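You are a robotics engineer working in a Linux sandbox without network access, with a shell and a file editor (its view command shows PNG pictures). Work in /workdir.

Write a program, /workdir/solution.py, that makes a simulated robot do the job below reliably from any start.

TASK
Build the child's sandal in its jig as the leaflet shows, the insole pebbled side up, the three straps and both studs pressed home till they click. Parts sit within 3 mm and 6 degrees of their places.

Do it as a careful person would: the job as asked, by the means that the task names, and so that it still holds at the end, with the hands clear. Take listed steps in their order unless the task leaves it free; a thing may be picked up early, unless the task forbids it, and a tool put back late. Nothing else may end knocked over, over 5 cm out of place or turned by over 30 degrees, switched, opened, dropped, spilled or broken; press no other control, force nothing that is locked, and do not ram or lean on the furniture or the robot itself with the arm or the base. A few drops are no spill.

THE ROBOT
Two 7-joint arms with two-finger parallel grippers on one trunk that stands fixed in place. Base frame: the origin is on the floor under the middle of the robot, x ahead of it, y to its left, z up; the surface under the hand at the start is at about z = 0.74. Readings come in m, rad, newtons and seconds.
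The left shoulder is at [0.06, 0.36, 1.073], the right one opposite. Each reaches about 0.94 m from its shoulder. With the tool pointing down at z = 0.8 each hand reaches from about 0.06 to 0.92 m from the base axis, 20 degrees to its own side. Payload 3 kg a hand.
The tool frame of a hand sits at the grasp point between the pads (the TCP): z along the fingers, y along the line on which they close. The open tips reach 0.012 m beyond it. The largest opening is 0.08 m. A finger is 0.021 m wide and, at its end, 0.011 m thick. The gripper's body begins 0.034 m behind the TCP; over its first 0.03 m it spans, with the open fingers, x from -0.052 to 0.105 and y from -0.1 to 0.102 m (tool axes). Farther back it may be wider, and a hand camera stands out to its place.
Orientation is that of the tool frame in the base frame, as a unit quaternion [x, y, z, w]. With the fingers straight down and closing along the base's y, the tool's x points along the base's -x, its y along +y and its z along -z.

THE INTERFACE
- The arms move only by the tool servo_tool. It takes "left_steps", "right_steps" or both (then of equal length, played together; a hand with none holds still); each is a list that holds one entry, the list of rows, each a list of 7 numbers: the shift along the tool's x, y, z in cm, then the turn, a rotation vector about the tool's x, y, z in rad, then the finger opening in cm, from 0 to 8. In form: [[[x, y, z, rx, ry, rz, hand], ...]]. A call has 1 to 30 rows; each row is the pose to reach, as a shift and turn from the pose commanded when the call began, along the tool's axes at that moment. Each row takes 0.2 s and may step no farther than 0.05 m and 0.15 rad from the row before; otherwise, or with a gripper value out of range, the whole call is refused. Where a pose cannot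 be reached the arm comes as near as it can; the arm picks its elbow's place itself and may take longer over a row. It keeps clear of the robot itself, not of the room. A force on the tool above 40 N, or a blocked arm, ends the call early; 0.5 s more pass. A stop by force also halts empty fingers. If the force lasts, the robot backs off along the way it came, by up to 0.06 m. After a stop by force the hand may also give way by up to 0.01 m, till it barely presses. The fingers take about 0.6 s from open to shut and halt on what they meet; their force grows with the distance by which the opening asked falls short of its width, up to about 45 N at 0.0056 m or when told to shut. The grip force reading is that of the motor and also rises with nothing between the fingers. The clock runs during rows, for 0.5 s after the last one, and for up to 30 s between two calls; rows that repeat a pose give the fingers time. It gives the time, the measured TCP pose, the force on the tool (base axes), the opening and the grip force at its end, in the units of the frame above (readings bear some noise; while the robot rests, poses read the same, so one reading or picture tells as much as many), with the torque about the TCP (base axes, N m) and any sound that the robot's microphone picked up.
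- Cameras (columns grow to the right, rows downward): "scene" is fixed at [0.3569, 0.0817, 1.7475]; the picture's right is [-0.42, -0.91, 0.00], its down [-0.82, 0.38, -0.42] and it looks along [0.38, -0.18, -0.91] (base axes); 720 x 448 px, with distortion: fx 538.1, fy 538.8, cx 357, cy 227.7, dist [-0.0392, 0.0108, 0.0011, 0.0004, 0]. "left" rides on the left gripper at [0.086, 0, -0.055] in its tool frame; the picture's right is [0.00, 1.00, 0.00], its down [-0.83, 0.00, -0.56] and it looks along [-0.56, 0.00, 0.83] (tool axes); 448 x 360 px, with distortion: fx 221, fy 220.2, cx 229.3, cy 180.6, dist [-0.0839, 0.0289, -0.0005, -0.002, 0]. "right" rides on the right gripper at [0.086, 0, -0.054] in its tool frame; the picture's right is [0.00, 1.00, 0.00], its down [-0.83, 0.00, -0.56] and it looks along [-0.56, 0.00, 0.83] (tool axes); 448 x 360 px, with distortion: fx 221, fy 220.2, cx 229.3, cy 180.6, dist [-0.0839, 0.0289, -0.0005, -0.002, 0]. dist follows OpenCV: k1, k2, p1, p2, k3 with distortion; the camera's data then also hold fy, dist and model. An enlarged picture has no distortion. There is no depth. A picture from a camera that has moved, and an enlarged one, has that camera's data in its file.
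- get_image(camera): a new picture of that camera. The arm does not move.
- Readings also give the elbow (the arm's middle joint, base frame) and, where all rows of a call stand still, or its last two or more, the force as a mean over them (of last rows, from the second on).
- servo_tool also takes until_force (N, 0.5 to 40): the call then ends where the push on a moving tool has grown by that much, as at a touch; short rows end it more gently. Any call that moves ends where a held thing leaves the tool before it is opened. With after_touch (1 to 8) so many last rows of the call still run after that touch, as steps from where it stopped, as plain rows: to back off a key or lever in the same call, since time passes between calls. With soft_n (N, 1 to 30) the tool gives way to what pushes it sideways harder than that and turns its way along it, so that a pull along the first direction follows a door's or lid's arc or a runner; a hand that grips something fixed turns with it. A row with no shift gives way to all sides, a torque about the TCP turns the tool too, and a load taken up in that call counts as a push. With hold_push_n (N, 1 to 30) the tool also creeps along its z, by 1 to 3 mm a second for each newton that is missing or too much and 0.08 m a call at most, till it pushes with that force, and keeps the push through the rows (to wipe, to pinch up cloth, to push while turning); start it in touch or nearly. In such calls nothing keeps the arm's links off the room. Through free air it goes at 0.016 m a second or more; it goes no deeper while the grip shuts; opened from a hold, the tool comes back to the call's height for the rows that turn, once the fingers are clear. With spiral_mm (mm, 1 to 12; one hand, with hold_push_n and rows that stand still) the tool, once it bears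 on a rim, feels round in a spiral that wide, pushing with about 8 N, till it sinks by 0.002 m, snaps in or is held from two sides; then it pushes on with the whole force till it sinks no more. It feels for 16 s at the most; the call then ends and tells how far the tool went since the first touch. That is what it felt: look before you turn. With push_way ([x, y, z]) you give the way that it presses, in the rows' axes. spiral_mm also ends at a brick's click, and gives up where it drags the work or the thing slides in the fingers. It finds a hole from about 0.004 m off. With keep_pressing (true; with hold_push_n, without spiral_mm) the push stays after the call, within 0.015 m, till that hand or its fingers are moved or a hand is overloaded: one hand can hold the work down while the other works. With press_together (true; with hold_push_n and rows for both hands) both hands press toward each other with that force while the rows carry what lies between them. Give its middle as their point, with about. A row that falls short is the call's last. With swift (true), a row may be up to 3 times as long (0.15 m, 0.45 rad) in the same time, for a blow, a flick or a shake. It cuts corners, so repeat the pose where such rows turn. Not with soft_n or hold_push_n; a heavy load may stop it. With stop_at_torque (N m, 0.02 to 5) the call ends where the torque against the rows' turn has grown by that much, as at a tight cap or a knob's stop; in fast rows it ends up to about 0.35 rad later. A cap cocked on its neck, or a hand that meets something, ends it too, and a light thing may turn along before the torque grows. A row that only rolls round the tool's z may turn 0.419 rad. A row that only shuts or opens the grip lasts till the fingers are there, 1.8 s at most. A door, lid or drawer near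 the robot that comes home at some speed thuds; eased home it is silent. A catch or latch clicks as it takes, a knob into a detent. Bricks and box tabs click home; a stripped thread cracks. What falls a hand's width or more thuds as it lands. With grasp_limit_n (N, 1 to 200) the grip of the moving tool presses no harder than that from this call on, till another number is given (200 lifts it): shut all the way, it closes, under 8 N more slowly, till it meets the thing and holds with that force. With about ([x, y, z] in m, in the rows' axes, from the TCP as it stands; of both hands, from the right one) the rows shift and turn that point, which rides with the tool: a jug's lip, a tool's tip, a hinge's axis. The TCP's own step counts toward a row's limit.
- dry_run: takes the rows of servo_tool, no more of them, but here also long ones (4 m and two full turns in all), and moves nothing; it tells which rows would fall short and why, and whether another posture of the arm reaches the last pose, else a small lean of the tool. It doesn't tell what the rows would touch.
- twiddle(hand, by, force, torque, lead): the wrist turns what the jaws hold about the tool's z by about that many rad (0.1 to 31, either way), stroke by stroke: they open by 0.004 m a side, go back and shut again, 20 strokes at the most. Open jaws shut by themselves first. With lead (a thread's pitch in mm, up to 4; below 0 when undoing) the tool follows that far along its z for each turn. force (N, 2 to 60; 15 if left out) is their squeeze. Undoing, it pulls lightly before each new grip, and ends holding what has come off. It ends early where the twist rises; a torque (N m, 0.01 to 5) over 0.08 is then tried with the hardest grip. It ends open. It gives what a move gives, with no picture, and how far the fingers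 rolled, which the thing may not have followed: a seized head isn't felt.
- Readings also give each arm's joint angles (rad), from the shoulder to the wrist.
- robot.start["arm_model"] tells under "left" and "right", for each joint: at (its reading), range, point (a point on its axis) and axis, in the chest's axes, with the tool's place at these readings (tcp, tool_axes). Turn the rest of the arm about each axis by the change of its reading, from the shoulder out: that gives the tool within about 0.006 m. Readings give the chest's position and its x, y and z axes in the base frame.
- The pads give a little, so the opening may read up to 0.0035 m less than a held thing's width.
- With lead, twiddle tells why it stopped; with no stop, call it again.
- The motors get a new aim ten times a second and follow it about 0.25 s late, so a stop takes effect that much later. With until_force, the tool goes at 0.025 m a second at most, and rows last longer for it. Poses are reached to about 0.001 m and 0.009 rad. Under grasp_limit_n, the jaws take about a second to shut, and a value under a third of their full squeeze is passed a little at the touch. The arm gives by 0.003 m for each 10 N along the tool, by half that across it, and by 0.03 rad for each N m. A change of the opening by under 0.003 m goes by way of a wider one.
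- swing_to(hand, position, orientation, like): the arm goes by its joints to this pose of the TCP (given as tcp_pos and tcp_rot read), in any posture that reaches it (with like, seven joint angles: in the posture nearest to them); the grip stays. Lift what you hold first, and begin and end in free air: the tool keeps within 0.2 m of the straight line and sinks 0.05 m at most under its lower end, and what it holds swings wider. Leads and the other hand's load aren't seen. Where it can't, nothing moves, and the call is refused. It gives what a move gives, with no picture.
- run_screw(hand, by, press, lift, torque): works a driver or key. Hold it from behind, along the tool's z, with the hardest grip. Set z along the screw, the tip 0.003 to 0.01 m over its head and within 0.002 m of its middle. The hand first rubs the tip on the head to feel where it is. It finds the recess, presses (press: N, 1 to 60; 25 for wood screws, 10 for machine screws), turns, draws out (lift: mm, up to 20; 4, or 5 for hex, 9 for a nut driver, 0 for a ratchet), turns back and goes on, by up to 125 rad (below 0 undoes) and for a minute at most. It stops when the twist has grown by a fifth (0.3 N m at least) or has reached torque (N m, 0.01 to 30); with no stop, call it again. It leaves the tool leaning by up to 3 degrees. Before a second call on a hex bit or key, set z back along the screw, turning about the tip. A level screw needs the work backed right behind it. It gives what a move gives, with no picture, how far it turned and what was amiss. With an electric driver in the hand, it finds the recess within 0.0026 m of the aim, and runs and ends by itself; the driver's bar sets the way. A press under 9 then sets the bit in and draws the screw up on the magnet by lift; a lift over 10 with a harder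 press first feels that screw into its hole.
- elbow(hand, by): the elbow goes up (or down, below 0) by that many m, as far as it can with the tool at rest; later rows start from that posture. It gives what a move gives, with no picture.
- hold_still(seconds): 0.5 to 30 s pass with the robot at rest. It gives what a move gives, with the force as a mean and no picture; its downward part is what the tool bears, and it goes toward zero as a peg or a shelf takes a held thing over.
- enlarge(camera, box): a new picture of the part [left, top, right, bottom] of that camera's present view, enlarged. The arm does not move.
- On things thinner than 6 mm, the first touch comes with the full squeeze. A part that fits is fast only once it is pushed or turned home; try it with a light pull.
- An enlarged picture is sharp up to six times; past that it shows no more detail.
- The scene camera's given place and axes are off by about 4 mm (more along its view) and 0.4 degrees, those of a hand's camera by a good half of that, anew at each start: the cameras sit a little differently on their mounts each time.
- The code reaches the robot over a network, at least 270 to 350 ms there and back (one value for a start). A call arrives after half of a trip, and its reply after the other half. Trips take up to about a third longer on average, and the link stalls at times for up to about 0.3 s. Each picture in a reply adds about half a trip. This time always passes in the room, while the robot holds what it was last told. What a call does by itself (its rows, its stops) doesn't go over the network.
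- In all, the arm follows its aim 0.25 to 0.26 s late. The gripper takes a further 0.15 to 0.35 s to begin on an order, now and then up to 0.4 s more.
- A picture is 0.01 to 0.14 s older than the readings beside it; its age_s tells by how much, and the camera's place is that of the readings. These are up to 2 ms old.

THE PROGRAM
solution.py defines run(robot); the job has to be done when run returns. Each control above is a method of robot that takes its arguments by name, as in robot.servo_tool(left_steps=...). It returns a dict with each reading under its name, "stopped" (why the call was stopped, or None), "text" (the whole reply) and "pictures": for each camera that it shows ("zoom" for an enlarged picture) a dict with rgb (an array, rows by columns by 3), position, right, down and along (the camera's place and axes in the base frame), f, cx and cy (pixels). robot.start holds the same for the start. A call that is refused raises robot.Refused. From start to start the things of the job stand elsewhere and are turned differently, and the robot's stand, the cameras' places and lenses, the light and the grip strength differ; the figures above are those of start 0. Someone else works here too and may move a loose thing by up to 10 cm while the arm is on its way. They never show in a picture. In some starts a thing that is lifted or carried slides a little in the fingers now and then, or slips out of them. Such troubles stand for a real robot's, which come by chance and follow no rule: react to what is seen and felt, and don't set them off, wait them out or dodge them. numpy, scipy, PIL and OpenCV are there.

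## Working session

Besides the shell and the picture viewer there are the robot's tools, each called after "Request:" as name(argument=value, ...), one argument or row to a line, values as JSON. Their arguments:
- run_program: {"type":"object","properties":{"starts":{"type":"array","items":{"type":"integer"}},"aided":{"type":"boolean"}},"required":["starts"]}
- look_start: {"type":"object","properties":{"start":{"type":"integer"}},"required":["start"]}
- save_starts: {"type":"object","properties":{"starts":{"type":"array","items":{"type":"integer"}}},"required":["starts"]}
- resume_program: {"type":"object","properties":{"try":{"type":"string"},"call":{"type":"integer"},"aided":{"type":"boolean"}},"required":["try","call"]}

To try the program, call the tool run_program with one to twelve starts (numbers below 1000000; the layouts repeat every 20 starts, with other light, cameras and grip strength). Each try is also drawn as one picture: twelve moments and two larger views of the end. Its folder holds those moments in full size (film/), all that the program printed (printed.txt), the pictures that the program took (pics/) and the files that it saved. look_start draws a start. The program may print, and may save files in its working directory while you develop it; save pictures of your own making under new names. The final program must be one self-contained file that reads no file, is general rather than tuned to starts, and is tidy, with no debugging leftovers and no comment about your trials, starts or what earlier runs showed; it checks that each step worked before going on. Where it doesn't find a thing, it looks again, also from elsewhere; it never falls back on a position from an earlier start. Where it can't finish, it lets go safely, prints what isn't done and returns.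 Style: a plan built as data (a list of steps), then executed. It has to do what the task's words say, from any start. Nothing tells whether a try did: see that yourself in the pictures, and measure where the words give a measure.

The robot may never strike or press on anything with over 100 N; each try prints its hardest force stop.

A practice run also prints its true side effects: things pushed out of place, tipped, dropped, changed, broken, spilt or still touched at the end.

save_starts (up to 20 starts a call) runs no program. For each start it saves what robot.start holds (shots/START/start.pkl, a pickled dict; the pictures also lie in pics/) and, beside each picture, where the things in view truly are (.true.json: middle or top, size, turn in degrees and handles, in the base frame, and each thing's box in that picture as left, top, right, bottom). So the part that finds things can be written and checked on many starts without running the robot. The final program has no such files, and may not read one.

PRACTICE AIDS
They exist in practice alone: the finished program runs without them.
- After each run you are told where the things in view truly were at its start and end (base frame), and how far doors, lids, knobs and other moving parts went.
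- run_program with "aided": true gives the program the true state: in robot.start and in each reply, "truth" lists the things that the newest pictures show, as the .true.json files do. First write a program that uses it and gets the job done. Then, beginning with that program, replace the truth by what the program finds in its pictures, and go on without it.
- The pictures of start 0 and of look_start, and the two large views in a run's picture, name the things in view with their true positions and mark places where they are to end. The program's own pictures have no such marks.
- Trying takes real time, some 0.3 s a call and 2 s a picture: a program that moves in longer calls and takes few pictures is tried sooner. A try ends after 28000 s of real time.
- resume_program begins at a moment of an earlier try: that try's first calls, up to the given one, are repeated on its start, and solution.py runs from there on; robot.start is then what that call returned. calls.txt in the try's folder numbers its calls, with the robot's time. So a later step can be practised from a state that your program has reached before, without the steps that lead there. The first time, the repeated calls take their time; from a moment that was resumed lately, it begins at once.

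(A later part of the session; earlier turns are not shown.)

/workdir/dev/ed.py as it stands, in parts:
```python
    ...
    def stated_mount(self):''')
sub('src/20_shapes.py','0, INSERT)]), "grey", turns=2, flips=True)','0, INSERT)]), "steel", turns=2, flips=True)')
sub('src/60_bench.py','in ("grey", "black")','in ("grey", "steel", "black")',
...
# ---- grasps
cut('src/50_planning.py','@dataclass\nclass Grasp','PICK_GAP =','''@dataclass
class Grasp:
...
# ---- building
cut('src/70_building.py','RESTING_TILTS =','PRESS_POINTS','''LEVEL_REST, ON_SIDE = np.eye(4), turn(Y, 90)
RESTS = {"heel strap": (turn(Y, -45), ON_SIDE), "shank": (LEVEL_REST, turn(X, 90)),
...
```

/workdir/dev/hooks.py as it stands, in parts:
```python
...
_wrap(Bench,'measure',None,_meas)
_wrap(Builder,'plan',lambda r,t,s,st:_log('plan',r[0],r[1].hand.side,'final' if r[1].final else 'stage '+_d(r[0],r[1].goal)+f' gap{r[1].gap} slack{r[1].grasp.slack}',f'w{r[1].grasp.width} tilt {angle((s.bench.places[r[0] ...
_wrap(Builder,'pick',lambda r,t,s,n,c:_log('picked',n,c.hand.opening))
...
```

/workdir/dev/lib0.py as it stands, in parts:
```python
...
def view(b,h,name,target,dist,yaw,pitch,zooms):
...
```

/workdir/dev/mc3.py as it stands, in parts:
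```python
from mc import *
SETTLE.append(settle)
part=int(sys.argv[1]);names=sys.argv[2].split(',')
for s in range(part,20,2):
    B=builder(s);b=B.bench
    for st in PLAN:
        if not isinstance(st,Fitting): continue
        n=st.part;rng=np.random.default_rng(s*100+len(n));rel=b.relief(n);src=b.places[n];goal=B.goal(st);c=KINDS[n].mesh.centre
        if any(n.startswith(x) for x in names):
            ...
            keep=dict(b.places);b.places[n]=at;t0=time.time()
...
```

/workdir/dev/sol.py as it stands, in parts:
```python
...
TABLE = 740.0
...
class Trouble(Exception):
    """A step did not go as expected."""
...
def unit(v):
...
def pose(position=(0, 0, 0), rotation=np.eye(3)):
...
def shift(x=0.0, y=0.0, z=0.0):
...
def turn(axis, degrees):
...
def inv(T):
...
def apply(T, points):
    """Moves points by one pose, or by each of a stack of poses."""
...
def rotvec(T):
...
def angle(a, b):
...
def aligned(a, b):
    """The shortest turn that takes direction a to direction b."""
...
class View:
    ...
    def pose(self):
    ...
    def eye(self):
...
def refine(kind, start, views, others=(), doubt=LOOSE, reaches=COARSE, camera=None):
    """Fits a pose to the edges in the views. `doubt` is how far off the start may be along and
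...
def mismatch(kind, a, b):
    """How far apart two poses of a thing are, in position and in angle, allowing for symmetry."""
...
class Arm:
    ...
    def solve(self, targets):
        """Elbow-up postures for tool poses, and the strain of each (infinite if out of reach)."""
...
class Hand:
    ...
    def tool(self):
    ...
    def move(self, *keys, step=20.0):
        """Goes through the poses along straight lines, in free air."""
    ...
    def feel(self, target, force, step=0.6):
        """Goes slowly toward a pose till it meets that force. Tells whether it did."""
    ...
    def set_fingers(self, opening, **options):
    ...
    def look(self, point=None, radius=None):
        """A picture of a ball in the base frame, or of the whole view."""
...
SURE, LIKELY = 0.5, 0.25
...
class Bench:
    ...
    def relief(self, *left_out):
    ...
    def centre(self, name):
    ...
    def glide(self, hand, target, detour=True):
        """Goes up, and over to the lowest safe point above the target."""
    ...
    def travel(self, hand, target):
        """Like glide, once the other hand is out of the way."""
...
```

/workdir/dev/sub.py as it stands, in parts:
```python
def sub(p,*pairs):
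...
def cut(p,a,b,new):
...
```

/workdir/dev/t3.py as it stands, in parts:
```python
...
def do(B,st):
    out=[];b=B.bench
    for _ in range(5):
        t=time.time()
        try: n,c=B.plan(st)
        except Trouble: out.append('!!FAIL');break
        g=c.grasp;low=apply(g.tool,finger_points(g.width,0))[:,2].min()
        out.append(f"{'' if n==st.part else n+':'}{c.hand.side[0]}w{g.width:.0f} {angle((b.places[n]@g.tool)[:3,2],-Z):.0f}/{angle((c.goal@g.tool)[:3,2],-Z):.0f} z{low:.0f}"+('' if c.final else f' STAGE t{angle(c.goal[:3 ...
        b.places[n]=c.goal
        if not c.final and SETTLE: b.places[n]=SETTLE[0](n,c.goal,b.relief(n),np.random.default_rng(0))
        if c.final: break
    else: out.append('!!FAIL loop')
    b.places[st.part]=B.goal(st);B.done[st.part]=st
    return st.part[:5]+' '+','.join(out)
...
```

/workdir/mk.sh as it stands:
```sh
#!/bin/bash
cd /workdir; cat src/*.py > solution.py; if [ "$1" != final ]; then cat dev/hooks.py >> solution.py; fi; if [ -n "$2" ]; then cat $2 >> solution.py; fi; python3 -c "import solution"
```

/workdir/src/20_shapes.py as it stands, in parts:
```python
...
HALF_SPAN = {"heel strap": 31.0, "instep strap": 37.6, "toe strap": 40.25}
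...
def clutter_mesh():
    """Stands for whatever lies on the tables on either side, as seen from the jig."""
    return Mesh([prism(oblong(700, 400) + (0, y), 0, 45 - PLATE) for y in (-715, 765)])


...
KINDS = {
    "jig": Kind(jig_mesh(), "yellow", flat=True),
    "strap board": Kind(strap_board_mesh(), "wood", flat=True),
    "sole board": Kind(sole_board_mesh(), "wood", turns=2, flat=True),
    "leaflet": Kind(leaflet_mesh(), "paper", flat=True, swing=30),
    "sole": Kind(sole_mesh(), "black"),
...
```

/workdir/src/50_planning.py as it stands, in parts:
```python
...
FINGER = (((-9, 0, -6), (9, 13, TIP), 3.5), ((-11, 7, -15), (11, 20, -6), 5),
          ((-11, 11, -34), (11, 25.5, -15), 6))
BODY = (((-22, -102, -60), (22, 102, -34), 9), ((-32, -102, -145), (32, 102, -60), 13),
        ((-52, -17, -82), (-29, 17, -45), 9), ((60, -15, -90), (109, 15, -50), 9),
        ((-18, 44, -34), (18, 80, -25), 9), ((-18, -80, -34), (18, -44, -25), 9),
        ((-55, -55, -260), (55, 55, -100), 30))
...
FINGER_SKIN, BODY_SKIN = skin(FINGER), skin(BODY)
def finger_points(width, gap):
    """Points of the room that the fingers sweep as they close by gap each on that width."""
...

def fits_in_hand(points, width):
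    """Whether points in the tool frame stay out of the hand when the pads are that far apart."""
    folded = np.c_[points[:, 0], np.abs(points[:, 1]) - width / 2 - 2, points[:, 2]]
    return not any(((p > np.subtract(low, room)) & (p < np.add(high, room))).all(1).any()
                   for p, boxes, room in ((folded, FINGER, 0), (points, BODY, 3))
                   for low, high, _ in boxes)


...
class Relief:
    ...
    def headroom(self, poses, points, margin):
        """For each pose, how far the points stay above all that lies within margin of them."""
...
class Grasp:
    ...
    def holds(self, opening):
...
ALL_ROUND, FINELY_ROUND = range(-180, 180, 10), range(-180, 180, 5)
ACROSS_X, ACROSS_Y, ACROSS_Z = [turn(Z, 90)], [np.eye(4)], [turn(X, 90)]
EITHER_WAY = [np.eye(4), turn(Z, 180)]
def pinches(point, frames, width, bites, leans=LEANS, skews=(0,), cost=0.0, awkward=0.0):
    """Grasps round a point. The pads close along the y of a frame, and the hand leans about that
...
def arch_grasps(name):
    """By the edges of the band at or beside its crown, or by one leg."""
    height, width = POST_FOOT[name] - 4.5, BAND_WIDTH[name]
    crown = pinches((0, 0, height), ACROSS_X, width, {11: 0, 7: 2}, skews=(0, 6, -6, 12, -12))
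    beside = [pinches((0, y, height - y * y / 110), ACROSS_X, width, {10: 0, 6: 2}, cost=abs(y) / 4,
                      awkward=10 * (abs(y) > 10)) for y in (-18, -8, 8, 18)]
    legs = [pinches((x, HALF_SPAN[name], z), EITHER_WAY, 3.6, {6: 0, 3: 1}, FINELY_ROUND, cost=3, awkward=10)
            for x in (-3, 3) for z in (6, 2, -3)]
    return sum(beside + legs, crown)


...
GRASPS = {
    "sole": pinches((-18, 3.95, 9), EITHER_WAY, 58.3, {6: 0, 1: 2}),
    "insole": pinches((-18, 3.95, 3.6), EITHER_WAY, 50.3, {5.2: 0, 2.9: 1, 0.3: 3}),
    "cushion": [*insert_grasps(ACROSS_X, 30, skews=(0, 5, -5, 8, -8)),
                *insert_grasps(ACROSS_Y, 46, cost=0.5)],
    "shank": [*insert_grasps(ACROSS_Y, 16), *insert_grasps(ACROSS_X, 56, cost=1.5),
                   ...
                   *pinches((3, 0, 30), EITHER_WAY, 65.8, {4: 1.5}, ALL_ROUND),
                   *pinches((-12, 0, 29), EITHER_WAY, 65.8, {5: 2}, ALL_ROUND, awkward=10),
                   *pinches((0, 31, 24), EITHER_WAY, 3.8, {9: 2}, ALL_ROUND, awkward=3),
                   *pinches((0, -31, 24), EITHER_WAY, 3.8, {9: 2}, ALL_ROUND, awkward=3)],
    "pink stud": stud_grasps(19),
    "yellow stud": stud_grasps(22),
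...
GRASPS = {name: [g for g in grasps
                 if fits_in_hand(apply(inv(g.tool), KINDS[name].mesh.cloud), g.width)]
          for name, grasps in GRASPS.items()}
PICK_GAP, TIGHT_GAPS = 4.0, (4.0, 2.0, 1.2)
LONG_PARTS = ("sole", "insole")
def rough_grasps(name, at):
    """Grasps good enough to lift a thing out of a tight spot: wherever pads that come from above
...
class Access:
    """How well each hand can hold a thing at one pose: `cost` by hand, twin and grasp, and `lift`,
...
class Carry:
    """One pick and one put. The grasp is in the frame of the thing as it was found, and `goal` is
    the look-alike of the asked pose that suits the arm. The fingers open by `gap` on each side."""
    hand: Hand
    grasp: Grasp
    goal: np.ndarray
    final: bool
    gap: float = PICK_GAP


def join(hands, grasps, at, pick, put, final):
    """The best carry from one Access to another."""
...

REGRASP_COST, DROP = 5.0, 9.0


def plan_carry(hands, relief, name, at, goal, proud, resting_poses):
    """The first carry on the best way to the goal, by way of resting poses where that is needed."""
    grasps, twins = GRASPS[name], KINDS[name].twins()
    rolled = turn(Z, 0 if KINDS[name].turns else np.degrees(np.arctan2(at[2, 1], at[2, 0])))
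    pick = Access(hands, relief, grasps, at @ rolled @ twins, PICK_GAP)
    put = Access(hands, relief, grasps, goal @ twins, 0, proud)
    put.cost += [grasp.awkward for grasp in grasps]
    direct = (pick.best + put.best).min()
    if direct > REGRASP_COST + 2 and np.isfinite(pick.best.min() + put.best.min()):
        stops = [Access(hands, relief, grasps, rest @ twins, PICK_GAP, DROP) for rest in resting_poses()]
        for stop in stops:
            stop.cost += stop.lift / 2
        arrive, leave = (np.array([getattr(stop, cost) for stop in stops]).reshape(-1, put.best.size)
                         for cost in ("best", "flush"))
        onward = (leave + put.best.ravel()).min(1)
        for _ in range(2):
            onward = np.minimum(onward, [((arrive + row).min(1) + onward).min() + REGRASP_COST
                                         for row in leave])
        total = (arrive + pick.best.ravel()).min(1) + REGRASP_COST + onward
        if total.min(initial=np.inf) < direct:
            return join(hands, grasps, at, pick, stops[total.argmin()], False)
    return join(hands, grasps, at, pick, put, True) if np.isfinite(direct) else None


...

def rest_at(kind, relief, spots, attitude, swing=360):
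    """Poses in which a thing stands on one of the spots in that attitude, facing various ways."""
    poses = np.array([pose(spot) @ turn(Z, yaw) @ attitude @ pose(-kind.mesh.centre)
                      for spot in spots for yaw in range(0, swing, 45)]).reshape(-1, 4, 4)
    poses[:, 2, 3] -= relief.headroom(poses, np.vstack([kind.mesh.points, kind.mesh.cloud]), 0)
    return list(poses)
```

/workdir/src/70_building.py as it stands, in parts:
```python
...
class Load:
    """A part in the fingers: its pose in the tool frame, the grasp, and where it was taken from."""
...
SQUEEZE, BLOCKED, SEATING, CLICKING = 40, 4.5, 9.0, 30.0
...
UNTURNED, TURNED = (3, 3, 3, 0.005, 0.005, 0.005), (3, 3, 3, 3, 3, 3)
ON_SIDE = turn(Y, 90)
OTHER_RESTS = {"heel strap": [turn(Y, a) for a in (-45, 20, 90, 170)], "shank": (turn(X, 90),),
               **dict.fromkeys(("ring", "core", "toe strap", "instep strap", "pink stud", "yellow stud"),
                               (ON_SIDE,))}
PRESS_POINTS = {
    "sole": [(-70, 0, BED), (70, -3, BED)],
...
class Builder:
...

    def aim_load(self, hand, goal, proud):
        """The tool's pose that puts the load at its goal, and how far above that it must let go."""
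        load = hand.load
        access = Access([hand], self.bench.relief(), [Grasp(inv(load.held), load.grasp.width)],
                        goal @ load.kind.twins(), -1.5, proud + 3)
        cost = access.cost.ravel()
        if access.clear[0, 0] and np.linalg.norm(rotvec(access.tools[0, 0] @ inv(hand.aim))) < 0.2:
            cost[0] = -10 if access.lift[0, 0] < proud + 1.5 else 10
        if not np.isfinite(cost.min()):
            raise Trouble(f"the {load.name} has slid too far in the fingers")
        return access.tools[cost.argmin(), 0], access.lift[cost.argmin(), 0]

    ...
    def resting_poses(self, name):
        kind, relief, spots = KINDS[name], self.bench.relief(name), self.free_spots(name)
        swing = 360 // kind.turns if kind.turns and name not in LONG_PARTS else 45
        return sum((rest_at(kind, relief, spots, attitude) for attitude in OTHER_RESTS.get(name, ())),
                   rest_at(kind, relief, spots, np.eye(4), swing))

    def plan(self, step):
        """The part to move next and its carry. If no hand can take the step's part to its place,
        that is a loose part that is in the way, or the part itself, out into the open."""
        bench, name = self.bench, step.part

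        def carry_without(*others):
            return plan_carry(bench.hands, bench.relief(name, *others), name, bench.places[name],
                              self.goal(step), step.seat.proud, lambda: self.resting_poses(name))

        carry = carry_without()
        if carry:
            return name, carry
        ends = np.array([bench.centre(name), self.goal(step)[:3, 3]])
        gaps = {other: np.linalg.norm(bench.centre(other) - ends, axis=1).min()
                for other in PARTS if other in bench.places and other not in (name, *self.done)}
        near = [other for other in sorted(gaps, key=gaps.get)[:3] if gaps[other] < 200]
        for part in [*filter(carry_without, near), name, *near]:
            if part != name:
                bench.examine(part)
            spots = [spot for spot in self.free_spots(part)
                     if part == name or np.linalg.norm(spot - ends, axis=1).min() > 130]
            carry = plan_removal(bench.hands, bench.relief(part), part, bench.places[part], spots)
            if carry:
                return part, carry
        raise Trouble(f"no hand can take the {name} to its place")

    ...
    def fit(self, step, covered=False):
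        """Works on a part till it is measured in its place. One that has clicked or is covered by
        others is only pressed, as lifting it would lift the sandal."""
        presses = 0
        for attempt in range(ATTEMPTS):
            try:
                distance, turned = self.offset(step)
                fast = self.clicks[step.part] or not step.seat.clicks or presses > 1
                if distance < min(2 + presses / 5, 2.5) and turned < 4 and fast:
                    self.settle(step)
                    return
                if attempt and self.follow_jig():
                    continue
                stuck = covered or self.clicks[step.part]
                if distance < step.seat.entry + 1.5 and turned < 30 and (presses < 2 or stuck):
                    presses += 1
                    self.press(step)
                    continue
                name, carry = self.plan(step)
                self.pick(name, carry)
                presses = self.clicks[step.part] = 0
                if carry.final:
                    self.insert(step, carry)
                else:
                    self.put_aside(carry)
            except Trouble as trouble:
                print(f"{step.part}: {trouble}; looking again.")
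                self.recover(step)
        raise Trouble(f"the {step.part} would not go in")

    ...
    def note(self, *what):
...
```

View /workdir/pics/m.png

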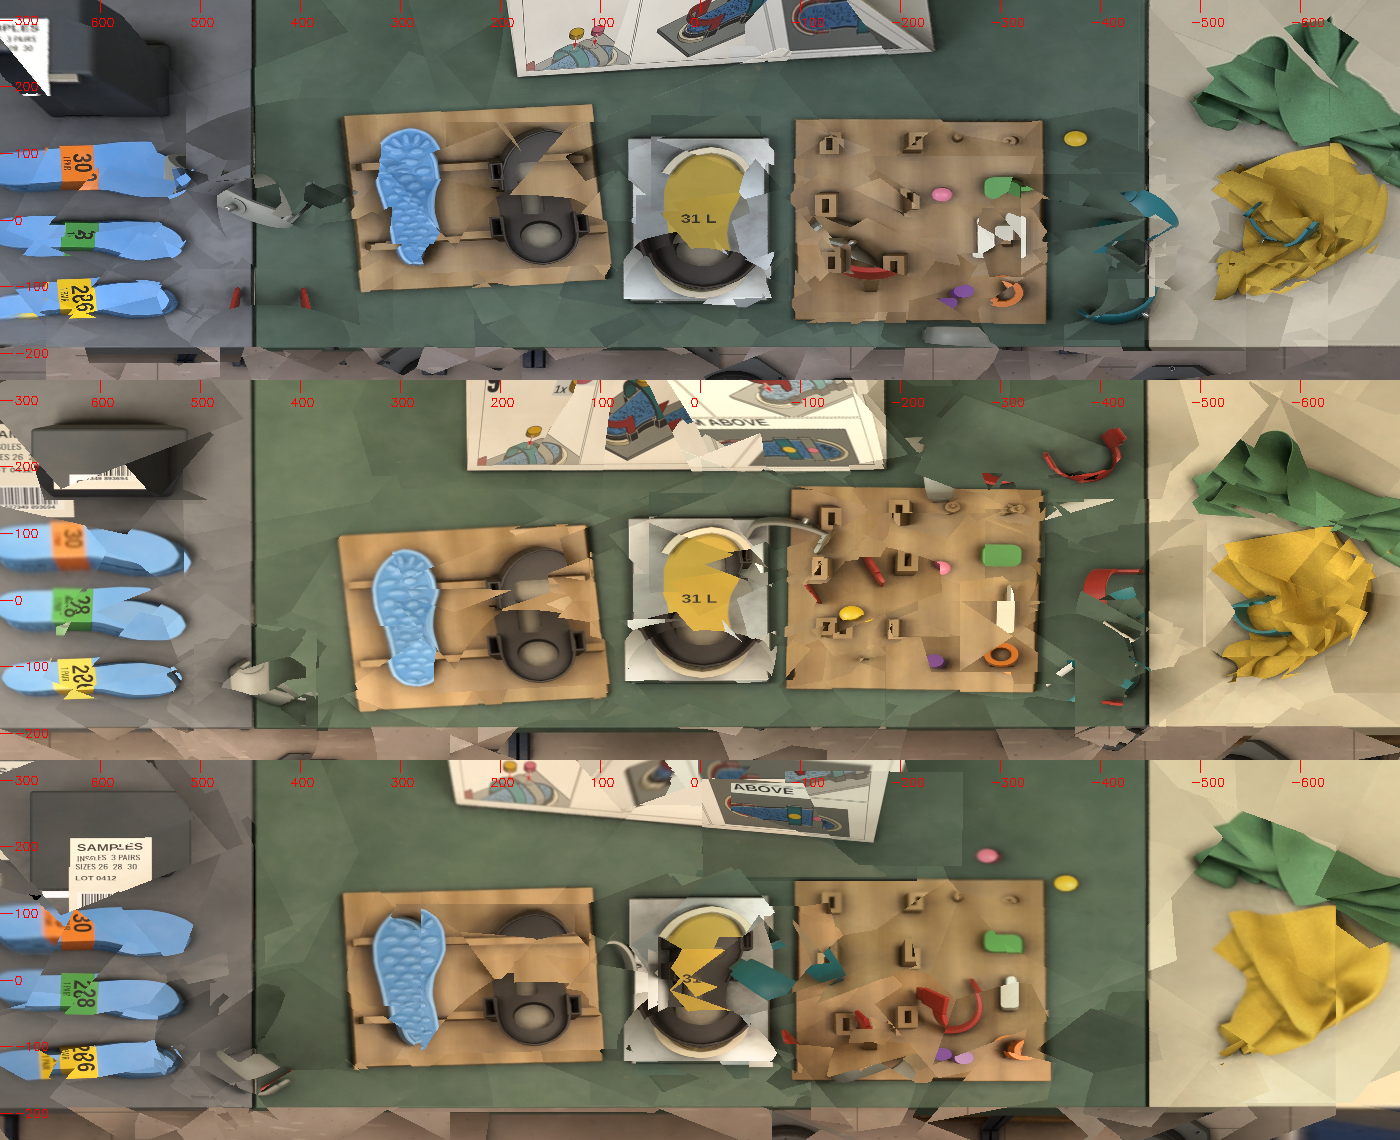

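```bash
cd /workdir/dev && export OMP_NUM_THREADS=1 OPENBLAS_NUM_THREADS=1 && python3 - <<'E'
from sub import *
sub('src/20_shapes.py','for y in (-715, 765)]','for y in (-710, 710)]')
sub('src/50_planning.py',
'''def fits_in_hand(points, width):
    """Whether points in the tool frame stay out of the hand when the pads are that far apart."""''',
'''def fits_in_hand(points, width, spare=0):
    """Whether points in the tool frame stay out of the hand when the pads are that far apart."""''',
'''((folded, FINGER, 0), (points, BODY, 3))''','''((folded, FINGER, spare), (points, BODY, 3 + 3 * spare))''',
'''    legs = [pinches((x, HALF_SPAN[name], z), EITHER_WAY, 3.6, {6: 0, 3: 1}, FINELY_ROUND, cost=3, awkward=10)
            for x in (-3, 3) for z in (6, 2, -3)]''','''    legs = [pinches((0, HALF_SPAN[name], z), EITHER_WAY, 3.6, {5: 0, 0: 1}, range(70, 300, 10), cost=3)
            for z in (0, -5)]''',
'''                   *pinches((-12, 0, 29), EITHER_WAY, 65.8, {5: 2}, ALL_ROUND, awkward=10),
                   *pinches((0, 31, 24), EITHER_WAY, 3.8, {9: 2}, ALL_ROUND, awkward=3),
                   *pinches((0, -31, 24), EITHER_WAY, 3.8, {9: 2}, ALL_ROUND, awkward=3)],
''','''                   *pinches((0, 0, 0), EITHER_WAY, 65.8, {6: 2}, ALL_ROUND, awkward=30),
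                   *pinches((-46.7, 0, 38.6), ACROSS_X, 3.8, {5: 2}, ALL_ROUND, awkward=30),
                   *pinches((-46.7, 0, 38.6), [turn(X, 90)], 16.1, {5: 2}, ALL_ROUND, awkward=30),
                   *(grasp for y in (31, -31) for z, awkward in ((24, 3), (0, 30)) for grasp in
                     pinches((0, y, z), EITHER_WAY, 3.8, {9: 2}, ALL_ROUND, awkward=awkward))],
''',
'''    "insole": pinches((-18, 3.95, 3.6), EITHER_WAY, 50.3, {5.2: 0, 2.9: 1, 0.3: 3}),''',
'''    "insole": [*pinches((-18, 3.95, 3.6), EITHER_WAY, 50.3, {5.2: 0, 2.9: 1, 0.3: 3}),
               *pinches((-52, 1, 3.6), EITHER_WAY, 48.7, {2.9: 1, 0.3: 3}, range(140, 221, 20))],''',
'''    the look-alike of the asked pose that suits the arm. The fingers open by `gap` on each side."""''',
'''    the look-alike of the asked pose that suits the arm. The fingers open by `gap` on each side.
    With an `onward` carry, the goal is in the air and the other hand takes the thing from there."""''',
'''    gap: float = PICK_GAP
''','''    gap: float = PICK_GAP
    onward: "Carry" = None
''',
'''REGRASP_COST, DROP = 5.0, 9.0

''','''def shortlist(costs, cheapest, others):
    """Flat indices of the cheapest few of the finite costs, and of a spread of the others."""
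    order = np.argsort(costs, axis=None)[:np.isfinite(costs).sum()]
    return sorted({*order[:cheapest], *order[::len(order) // others + 1]})


REGRASP_COST, HANDOVER_COST, DROP = 5.0, 6.0, 9.0
STANDOFF = shift(z=-100)


def hands_apart(first, second):
    """Whether two hands can come up to these grasps of one thing, and back off, without touching."""
    for one, other in ((first, second), (second, first)):
        points = np.vstack([BODY_SKIN, finger_points(one.width, PICK_GAP)])
        for own, theirs in ((0, 0), (20, 0), (0, 20), (50, 0), (0, 50)):
            relative = shift(z=theirs) @ inv(other.tool) @ one.tool @ shift(z=-own)
            if not fits_in_hand(apply(relative, points), other.width + 4, 4):
                return False
    return True


def meeting(relief, kind, holders, spot):
    """The cost and pose of the best way for two (hand, grasp) to hold a thing above a spot."""
    left, right = (grasp.tool[:3, 2] for _, grasp in sorted(holders, key=lambda h: h[0].side))
    across = aligned(right - left, Y) @ pose(-kind.mesh.centre)
    poses = np.array([pose(spot + height * Z) @ turn(Z, yaw) @ turn(Y, roll) @ across
                      for height in (110, 170) for yaw in (-25, 0, 25) for roll in range(0, 360, 20)])
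    cost = (poses[:, 2, 3] - spot[2]) / 100
    for hand, grasp in holders:
        tools = poses @ grasp.tool
        tilt = angle(tools[:, :3, 2], -Z)
        live = np.isfinite(cost) & (tilt < 105) & (relief.headroom(tools, BODY_SKIN[::3], 18) > 25)
        cost[~live] = np.inf
        if live.any():
            (near, strain), (back, more) = (hand.arm.solve(tools[live] @ by) for by in (np.eye(4), STANDOFF))
            cost[live] += np.where(np.abs(near - back).max(1) < 0.7, (strain + more + tilt[live] / 45) / 2, np.inf)
    return cost.min(), poses[cost.argmin()]


def plan_handover(hands, relief, name, at, pick, put, spot):
    """The cost and first carry of the best way to the goal by way of both hands."""
    kind, grasps, pairs = KINDS[name], GRASPS[name], []
    for giver, taker in ((0, 1), (1, 0)):
        for a, b, twin in itertools.product(shortlist(pick.cost[giver], 10, 24),
                                            shortlist(put.cost[taker], 10, 14), kind.twins()):
            (_, first), (facing, second) = divmod(a, len(grasps)), divmod(b, len(grasps))
            onward = Carry(hands[taker], replace(grasps[second], tool=twin @ grasps[second].tool),
                           put.poses[facing] @ inv(twin), True)
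            grasp = replace(grasps[first], tool=inv(at) @ pick.tools.reshape(-1, 4, 4)[a])
            pairs.append((pick.cost[giver].flat[a] + put.cost[taker].flat[b], hands[giver], grasp, onward))
    clear = (pair for pair in sorted(pairs, key=lambda pair: pair[0]) if hands_apart(pair[2], pair[3].grasp))
    best = np.inf, None
    for tried, (cost, hand, grasp, onward) in enumerate(itertools.islice(clear, 60)):
        if cost > best[0] or best[1] and tried > 20:
            break
        more, goal = meeting(relief, kind, [(hand, grasp), (onward.hand, onward.grasp)], spot)
        if cost + more < best[0]:
            best = cost + more, Carry(hand, grasp, goal, False, onward=onward)
    return best

''')
cut('src/50_planning.py','def plan_carry(','def rest_at(','''def plan_carry(hands, relief, name, at, goal, proud, resting_poses, middle):
    """The first carry on the best way to the goal: straight there, by way of resting poses, or
    from hand to hand above the middle of the bench."""
    kind, grasps, twins = KINDS[name], GRASPS[name], KINDS[name].twins()
    rolled = turn(Z, 0 if kind.turns else np.degrees(np.arctan2(at[2, 1], at[2, 0])))
    pick = Access(hands, relief, grasps, at @ rolled @ twins, PICK_GAP)
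    put = Access(hands, relief, grasps, goal @ twins, 0, proud)
    put.cost += [grasp.awkward for grasp in grasps]
    ways = [((pick.best + put.best).min(), join(hands, grasps, at, pick, put, True))]
    if ways[0][0] > REGRASP_COST + 2 and np.isfinite(pick.best.min() + put.best.min()):
        stops = [Access(hands, relief, grasps, rest @ twins, PICK_GAP, DROP) for rest in resting_poses()]
        for stop in stops:
            stop.cost += stop.lift / 2
        arrive, leave = (np.array([getattr(stop, cost) for stop in stops]).reshape(-1, put.best.size)
                         for cost in ("best", "flush"))
        onward = (leave + put.best.ravel()).min(1)
        for _ in range(2):
            onward = np.minimum(onward, [((arrive + row).min(1) + onward).min() + REGRASP_COST
                                         for row in leave])
        total = (arrive + pick.best.ravel()).min(1) + REGRASP_COST + onward
        if stops:
            ways.append((total.min(), join(hands, grasps, at, pick, stops[total.argmin()], False)))
        if kind.mesh.radius > 35:
            cost, carry = plan_handover(hands, relief, name, at, pick, put, middle)
            ways.append((cost + HANDOVER_COST, carry))
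    cost, carry = min(ways, key=lambda way: way[0])
    return carry if np.isfinite(cost) else None


def plan_removal(hands, relief, name, at, spots):
    """The best carry that takes a thing to one of the spots, and levels it on the way if it can."""
    kind = KINDS[name]
    grasps = [replace(grasp, tool=twin @ grasp.tool, cost=grasp.cost - 2)
              for twin in kind.twins(step=30) for grasp in GRASPS[name]] + rough_grasps(name, at)
    righting = rotvec(aligned(at[:3, 2] * (np.sign(at[2, 2]) if kind.flips else 1), Z))
    tilt, rests, slants = np.degrees(np.linalg.norm(righting)), [], []
    for by in np.unique(np.minimum((0, 35, 55, 70) if kind.mesh.radius < 35 else (0, 45 * (tilt < 55)), tilt)):
        attitude = turn(unit(righting), by) @ pose(rotation=at[:3, :3])
        rests += rest_at(kind, relief, spots, attitude, 45 if name in LONG_PARTS else 360)
        slants += [tilt - by] * (len(rests) - len(slants))
    for gap in TIGHT_GAPS if rests else ():
        costs = Access(hands, relief, grasps, at[None], gap).best.min(0)
        some = [grasps[k] for k in shortlist(costs, 30, 120)]
        if some:
            pick = Access(hands, relief, some, at[None], gap)
            put = Access(hands, relief, some, np.array(rests), PICK_GAP, DROP)
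            put.cost += put.lift / 2 + np.clip(np.array(slants)[:, None] - 20, 0, 90) / 4
            if np.isfinite((pick.best + put.best).min()):
                return replace(join(hands, some, at, pick, put, False), gap=gap)
    return None


''')
cut('src/70_building.py','ON_SIDE = turn','PRESS_POINTS','''OTHER_RESTS = {"heel strap": turn(Y, -45), "shank": turn(X, 90),
               **dict.fromkeys(("ring", "core", "pink stud", "yellow stud"), turn(Y, 90))}
''')
sub('src/70_building.py','''        return sum((rest_at(kind, relief, spots, attitude) for attitude in OTHER_RESTS.get(name, ())),
                   rest_at(kind, relief, spots, np.eye(4), swing))''','''        others = rest_at(kind, relief, spots, OTHER_RESTS[name]) if name in OTHER_RESTS else []
        return rest_at(kind, relief, spots, np.eye(4), swing) + others''',
'''        bench, name = self.bench, step.part

        def carry_without(*others):
            return plan_carry(bench.hands, bench.relief(name, *others), name, bench.places[name],
                              self.goal(step), step.seat.proud, lambda: self.resting_poses(name))
''','''        bench, name = self.bench, step.part
        middle = np.array([max(540, bench.centre("jig")[0] - 70), 0, TABLE])

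        def carry_without(*others):
            return plan_carry(bench.hands, bench.relief(name, *others), name, bench.places[name],
                              self.goal(step), step.seat.proud, lambda: self.resting_poses(name), middle)
''',
'''    def aim_load(self, hand, goal, proud):''','''    def view_load(self, hand):
        """Measures the load with both cameras, while the hands are near each other."""
        load, kind, at = hand.load, hand.load.kind, hand.tool @ hand.load.held
        views = [each.look(apply(at, kind.mesh.centre), kind.mesh.radius + 14) for each in self.bench.hands]
        fit = refine(kind, at, views, [(view.fingers, view.tool) for view in views], (5, 5, 5, 8, 8, 8))
        self.note("both", fit.grades, mismatch(kind, fit.pose, at))
        if fit.grade < LIKELY:
            raise Trouble(f"the {load.name} is not as it should be in the fingers")
        load.held = inv(hand.tool) @ fit.pose
        return fit.pose

    def hand_over(self, carry):
        """Passes the load to the other hand. Gives that hand's carry."""
        bench, giver, taker, grasp = self.bench, carry.hand, carry.onward.hand, carry.onward.grasp
        load = giver.load
        bench.travel(giver, carry.goal @ inv(load.held))
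        bench.active = [giver, taker]
        bench.glide(taker, giver.tool @ load.held @ grasp.tool @ STANDOFF)
        taker.set_fingers(grasp.width + 3 * PICK_GAP)
        at = self.view_load(giver)
        taker.move(at @ grasp.tool @ shift(z=-30))
        taken = not taker.feel(at @ grasp.tool, 4, step=2)
        if taken:
            taker.set_fingers(0, grasp_limit_n=SQUEEZE)
            taken = grasp.holds(taker.opening)
        if taken:
            rests = np.array(self.resting_poses(load.name) + [load.source])
            rest = rests[Access([taker], bench.relief(), [grasp], rests, PICK_GAP, DROP).cost.argmin()]
            giver.load, taker.load = None, Load(load.name, inv(taker.tool) @ at, grasp, rest)
        free = giver if taken else taker
        free.set_fingers(free.opening + 3 * PICK_GAP)
        free.move(free.aim @ shift(z=-30), step=5)
        free.move(free.aim @ shift(z=30) @ STANDOFF)
        if not taken:
            raise Trouble(f"the {taker.side} hand did not get hold of the {load.name}")
        self.view_load(taker)
        return carry.onward

    def aim_load(self, hand, goal, proud):''',
'''                if carry.final:
''','''                if carry.onward:
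                    carry = self.hand_over(carry)
                if carry.final:
''')
sub('dev/t3.py','''        b.places[n]=c.goal
''','''        if c.onward:
            o=c.onward;out[-1]=out[-1].replace('STAGE','PASS')+f" at{apply(c.goal,KINDS[n].mesh.centre).round()} -> w{o.grasp.width:.0f} {angle((c.goal@o.grasp.tool)[:3,2],-Z):.0f}/{angle((o.goal@o.grasp.tool)[:3,2],-Z):.0f}";c=o
        b.places[n]=c.goal
''')
sub('dev/hooks.py',"""'final' if r[1].final else 'stage '""","""'final' if r[1].final else ('PASS ' if r[1].onward else 'stage ')""")
E
(timeout 560 python3 mc3.py 0 toe,inst,heel > /tmp/a.txt 2>&1 &  timeout 560 python3 mc3.py 1 toe,inst,heel > /tmp/b.txt 2>&1; wait); cat /tmp/a.txt /tmp/b.txt | sed 's/g4.0 s0.0//g' | cut -c1-200 | grep -E "STAGE|PASS|FAIL|Error|line"
```

```text
0 [ 40. -84.  17.] up [ 0.31 -0.13 -0.94] toe s rw4 8/75 z-44 PASS t103  at[695.   0. 850.] -> w21 75/31 3s
0 [ 106. -198.    8.] up [-1.  0.  0.] inste rw4 10/50 z-25 PASS t52  at[695.  -0. 850.] -> w24 50/10 3s
0 [-102.  -30.   40.] up [-0.92 -0.39 -0.05] heel  lw16 4/53 z5 PASS t47  at[695.   0. 850.] -> w66 53/10 3s
2 [-133. -217.    7.] up [-1.  0. -0.] toe s rw4 10/51 z-25 PASS t51  at[595.  -0. 850.] -> w21 51/0 3s
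2 [ -22. -152.    8.] up [ 1.  0. -0.] inste heel strap:lw66 0/0 z15 STAGE t0  13s,lw4 0/45 z-11 PASS t45  at[595.   0. 850.] -> w24 45/0 16s
2 [-87. -38.  39.] up [-0.93  0.37 -0.  ] heel  lw16 12/55 z5 PASS t46  at[595.   0. 850.] -> w66 55/10 3s
4 [ 193. -211.   -1.] up [-1. -0. -0.] toe s instep strap:rw24 0/0 z34 STAGE t0  6s,rw4 10/51 z-26 PASS t51  at[595.  -0. 850.] -> w21 51/0 7s
4 [ 20. -74.  19.] up [-0.66  0.33 -0.68] inste rw4 20/66 z-46 PASS t66  at[595.   0. 850.] -> w24 66/0 3s
6 [ 65. -15.  33.] up [-1.   -0.01  0.06] toe s rw4 23/55 z-30 PASS t55  at[545.   0. 850.] -> w21 55/0 3s
6 [  23. -195.    8.] up [ 1.  0. -0.] inste lw4 0/45 z-16 PASS t45  at[545.   0. 850.] -> w24 45/10 3s
8 [  45. -122.    7.] up [ 1.  0. -0.] toe s rw4 20/54 z-35 PASS t67  at[540.   0. 850.] -> w21 54/30 2s
8 [ 153. -158.    3.] up [ 0.72 -0.13  0.68] heel  rw66 15/15 z-7 STAGE t45 ,rw66 35/10 z14 2s
10 [ 213. -360.   -1.] up [-1.  0. -0.] toe s instep strap:rw24 10/10 z33 STAGE t0  7s,rw4 20/55 z-33 PASS t55  at[595.   0. 910.] -> w21 55/0 10s
10 [ 117. -212.    8.] up [ 1. -0. -0.] inste rw4 0/45 z-16 PASS t45  at[595.   0. 850.] -> w24 45/10 3s
12 [  58. -135.   14.] up [-0.94 -0.08  0.32] toe s rw4 29/51 z-26 PASS t51  at[545.  -0. 850.] -> w21 51/0 2s
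12 [  97. -293.   10.] up [-1.    0.04 -0.06] inste rw4 26/60 z-41 PASS t60  at[545.   0. 850.] -> w24 60/0 3s
12 [-114. -266.   25.] up [-1.  0.  0.] heel  lw66 10/51 z-20 PASS t51  at[545.   0. 850.] -> w66 51/0 4s
14 [ 28. -38.  24.] up [ 0.93 -0.29  0.21] toe s lw4 28/57 z-21 PASS t72  at[545.   0. 910.] -> w21 57/20 2s
14 [ 138. -308.    6.] up [ 0.99 -0.11  0.1 ] inste rw4 8/45 z-11 PASS t45  at[545.   0. 850.] -> w24 45/0 3s
14 [-126. -101.   18.] up [-0.25  0.13 -0.96] heel  lw66 9/85 z-42 PASS t85  at[545.   0. 910.] -> w66 85/0 3s
16 [ -56. -118.   12.] up [0.9  0.   0.44] toe s rw4 16/16 z-7 STAGE t64  8s,rw4 20/55 z-28 PASS t63  at[645.   0. 850.] -> w21 55/20 11s
16 [ -63. -187.   20.] up [-0.18 -0.   -0.98] heel  lw4 1/85 z-39 PASS t85  at[645.   0. 910.] -> w66 85/0 4s
18 [60. 15. 33.] up [-1. -0. -0.] toe s lw4 20/52 z-35 PASS t64  at[695.   0. 850.] -> w21 52/21 3s
18 [-11. -45.  42.] up [-0.08  0.28 -0.96] inste lw4 29/79 z-44 PASS t82  at[695.   0. 910.] -> w24 79/10 3s
18 [-85.  -1.  46.] up [-0.98  0.21  0.  ] heel  lw66 16/47 z-20 PASS t56  at[695.   0. 850.] -> w66 47/10 3s
1 [ 33. -93.   9.] up [-1.   -0.04 -0.07] toe s rw4 16/57 z-33 PASS t62  at[595.   0. 850.] -> w21 57/31 3s
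1 [ -23. -125.   28.] up [-0.   -0.59 -0.81] inste rw4 36/90 z-41 PASS t90  at[595.   0. 910.] -> w24 90/0 3s
3 [  21. -304.   23.] up [ 0.    0.46 -0.89] toe s rw4 27/90 z-41 PASS t90  at[545.   0. 910.] -> w21 90/0 2s
3 [ 127. -134.   11.] up [ 0.92 -0.08  0.37] inste rw4 22/59 z-11 PASS t38  at[545.  -0. 850.] -> w24 59/30 3s
3 [-57. -82.  27.] up [-1.    0.06 -0.  ] heel  lw16 6/55 z5 PASS t46  at[545.   0. 850.] -> w66 55/10 2s
5 [ 186. -192.    3.] up [ 0.98 -0.06 -0.18] toe s rw4 10/62 z-33 PASS t62  at[545.   0. 850.] -> w21 62/0 3s
5 [ 196. -291.   20.] up [ 0.    0.59 -0.81] inste rw4 41/85 z-44 PASS t85  at[545.   0. 850.] -> w24 85/0 3s
7 [-112.   10.   20.] up [ 0.81 -0.25  0.53] inste rw4 36/56 z-11 PASS t43  at[595.  -0. 850.] -> w24 56/20 3s
7 [   7. -178.   32.] up [-0.97  0.23  0.  ] heel  rw4 16/55 z-20 PASS t45  at[595.   0. 850.] -> w66 55/10 3s
9 [ 43. -47.  25.] up [-0.8   0.29  0.53] toe s rw4 21/21 z-4 STAGE t58  8s,rw4 20/57 z-30 PASS t62  at[645.   0. 850.] -> w21 57/31 11s
9 [49.  5. 45.] up [-0.84 -0.    0.54] inste rw4 33/49 z-16 PASS t45  at[645.   0. 850.] -> w24 49/10 3s
9 [-110.  -85.   27.] up [-1.    0.06  0.  ] heel  rw16 4/50 z5 PASS t40  at[645.   0. 850.] -> w66 50/10 3s
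11 [ 109. -229.    7.] up [-1. -0.  0.] toe s rw4 10/10 z-12 STAGE t90  9s,rw4 40/65 z-46 PASS t65  at[645.   0. 910.] -> w21 65/0 13s
11 [  24. -103.    6.] up [-1.    0.06  0.03] inste lw4 9/9 z-7 STAGE t89 g2.0 s0.0,lw4 0/46 z-16 PASS t48  at[645.   0. 850.] -> w24 46/10 5s
11 [-70. -74.  27.] up [-1.    0.06  0.  ] heel  lw16 6/55 z5 PASS t46  at[645.   0. 850.] -> w66 55/10 3s
13 [ 219. -253.   -1.] up [ 1. -0.  0.] toe s rw4 10/10 z-7 STAGE t90  6s,rw4 20/65 z-33 PASS t46  at[545.   0. 850.] -> w21 65/40 8s
13 [  95. -239.   32.] up [ 0.32 -0.17 -0.93] inste rw4 10/80 z-44 PASS t80  at[545.   0. 910.] -> w24 80/0 3s
13 [  30. -309.   29.] up [-0.99  0.12 -0.  ] heel  rw16 3/55 z5 PASS t35  at[545.  -0. 850.] -> w66 55/20 3s
15 [ 191. -173.   -1.] up [-1.   -0.    0.01] toe s rw4 20/20 z-6 STAGE t90  8s,rw4 10/51 z-25 PASS t51  at[595.  -0. 850.] -> w21 51/0 10s
15 [   4. -101.   10.] up [ 1.   -0.06 -0.  ] inste lw4 3/45 z-16 PASS t45  at[595.   0. 850.] -> w24 45/10 3s
15 [  57. -143.    8.] up [ 0.72 -0.03  0.69] heel  rw66 4/5 z15 STAGE t45 ,rw66 25/20 z14 3s
17 [ 213. -238.   15.] up [ 0.    0.46 -0.89] toe s rw22 30/30 z-37 STAGE t153 g4.0 s5,rw4 27/85 z-41 PASS t95  at[645.   0. 910.] -> w21 85/10 5s
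17 [ 31. -77.  11.] up [0.99 0.   0.15] inste rw4 8/46 z-16 PASS t44  at[645.   0. 850.] -> w24 46/10 3s
19 [ 98. -86.   3.] up [0.95 0.04 0.29] toe s rw4 8/8 z-7 STAGE t73  4s,rw4 10/51 z-25 PASS t51  at[595.   0. 850.] -> w21 51/0 7s
19 [  29. -120.    8.] up [ 1. -0.  0.] inste lw4 0/45 z-11 PASS t45  at[595.   0. 850.] -> w24 45/0 3s
19 [-123.  -92.   20.] up [-0.34 -0.13 -0.93] heel  rw4 7/80 z-40 PASS t80  at[595.  -0. 910.] -> w66 80/0 3s
```

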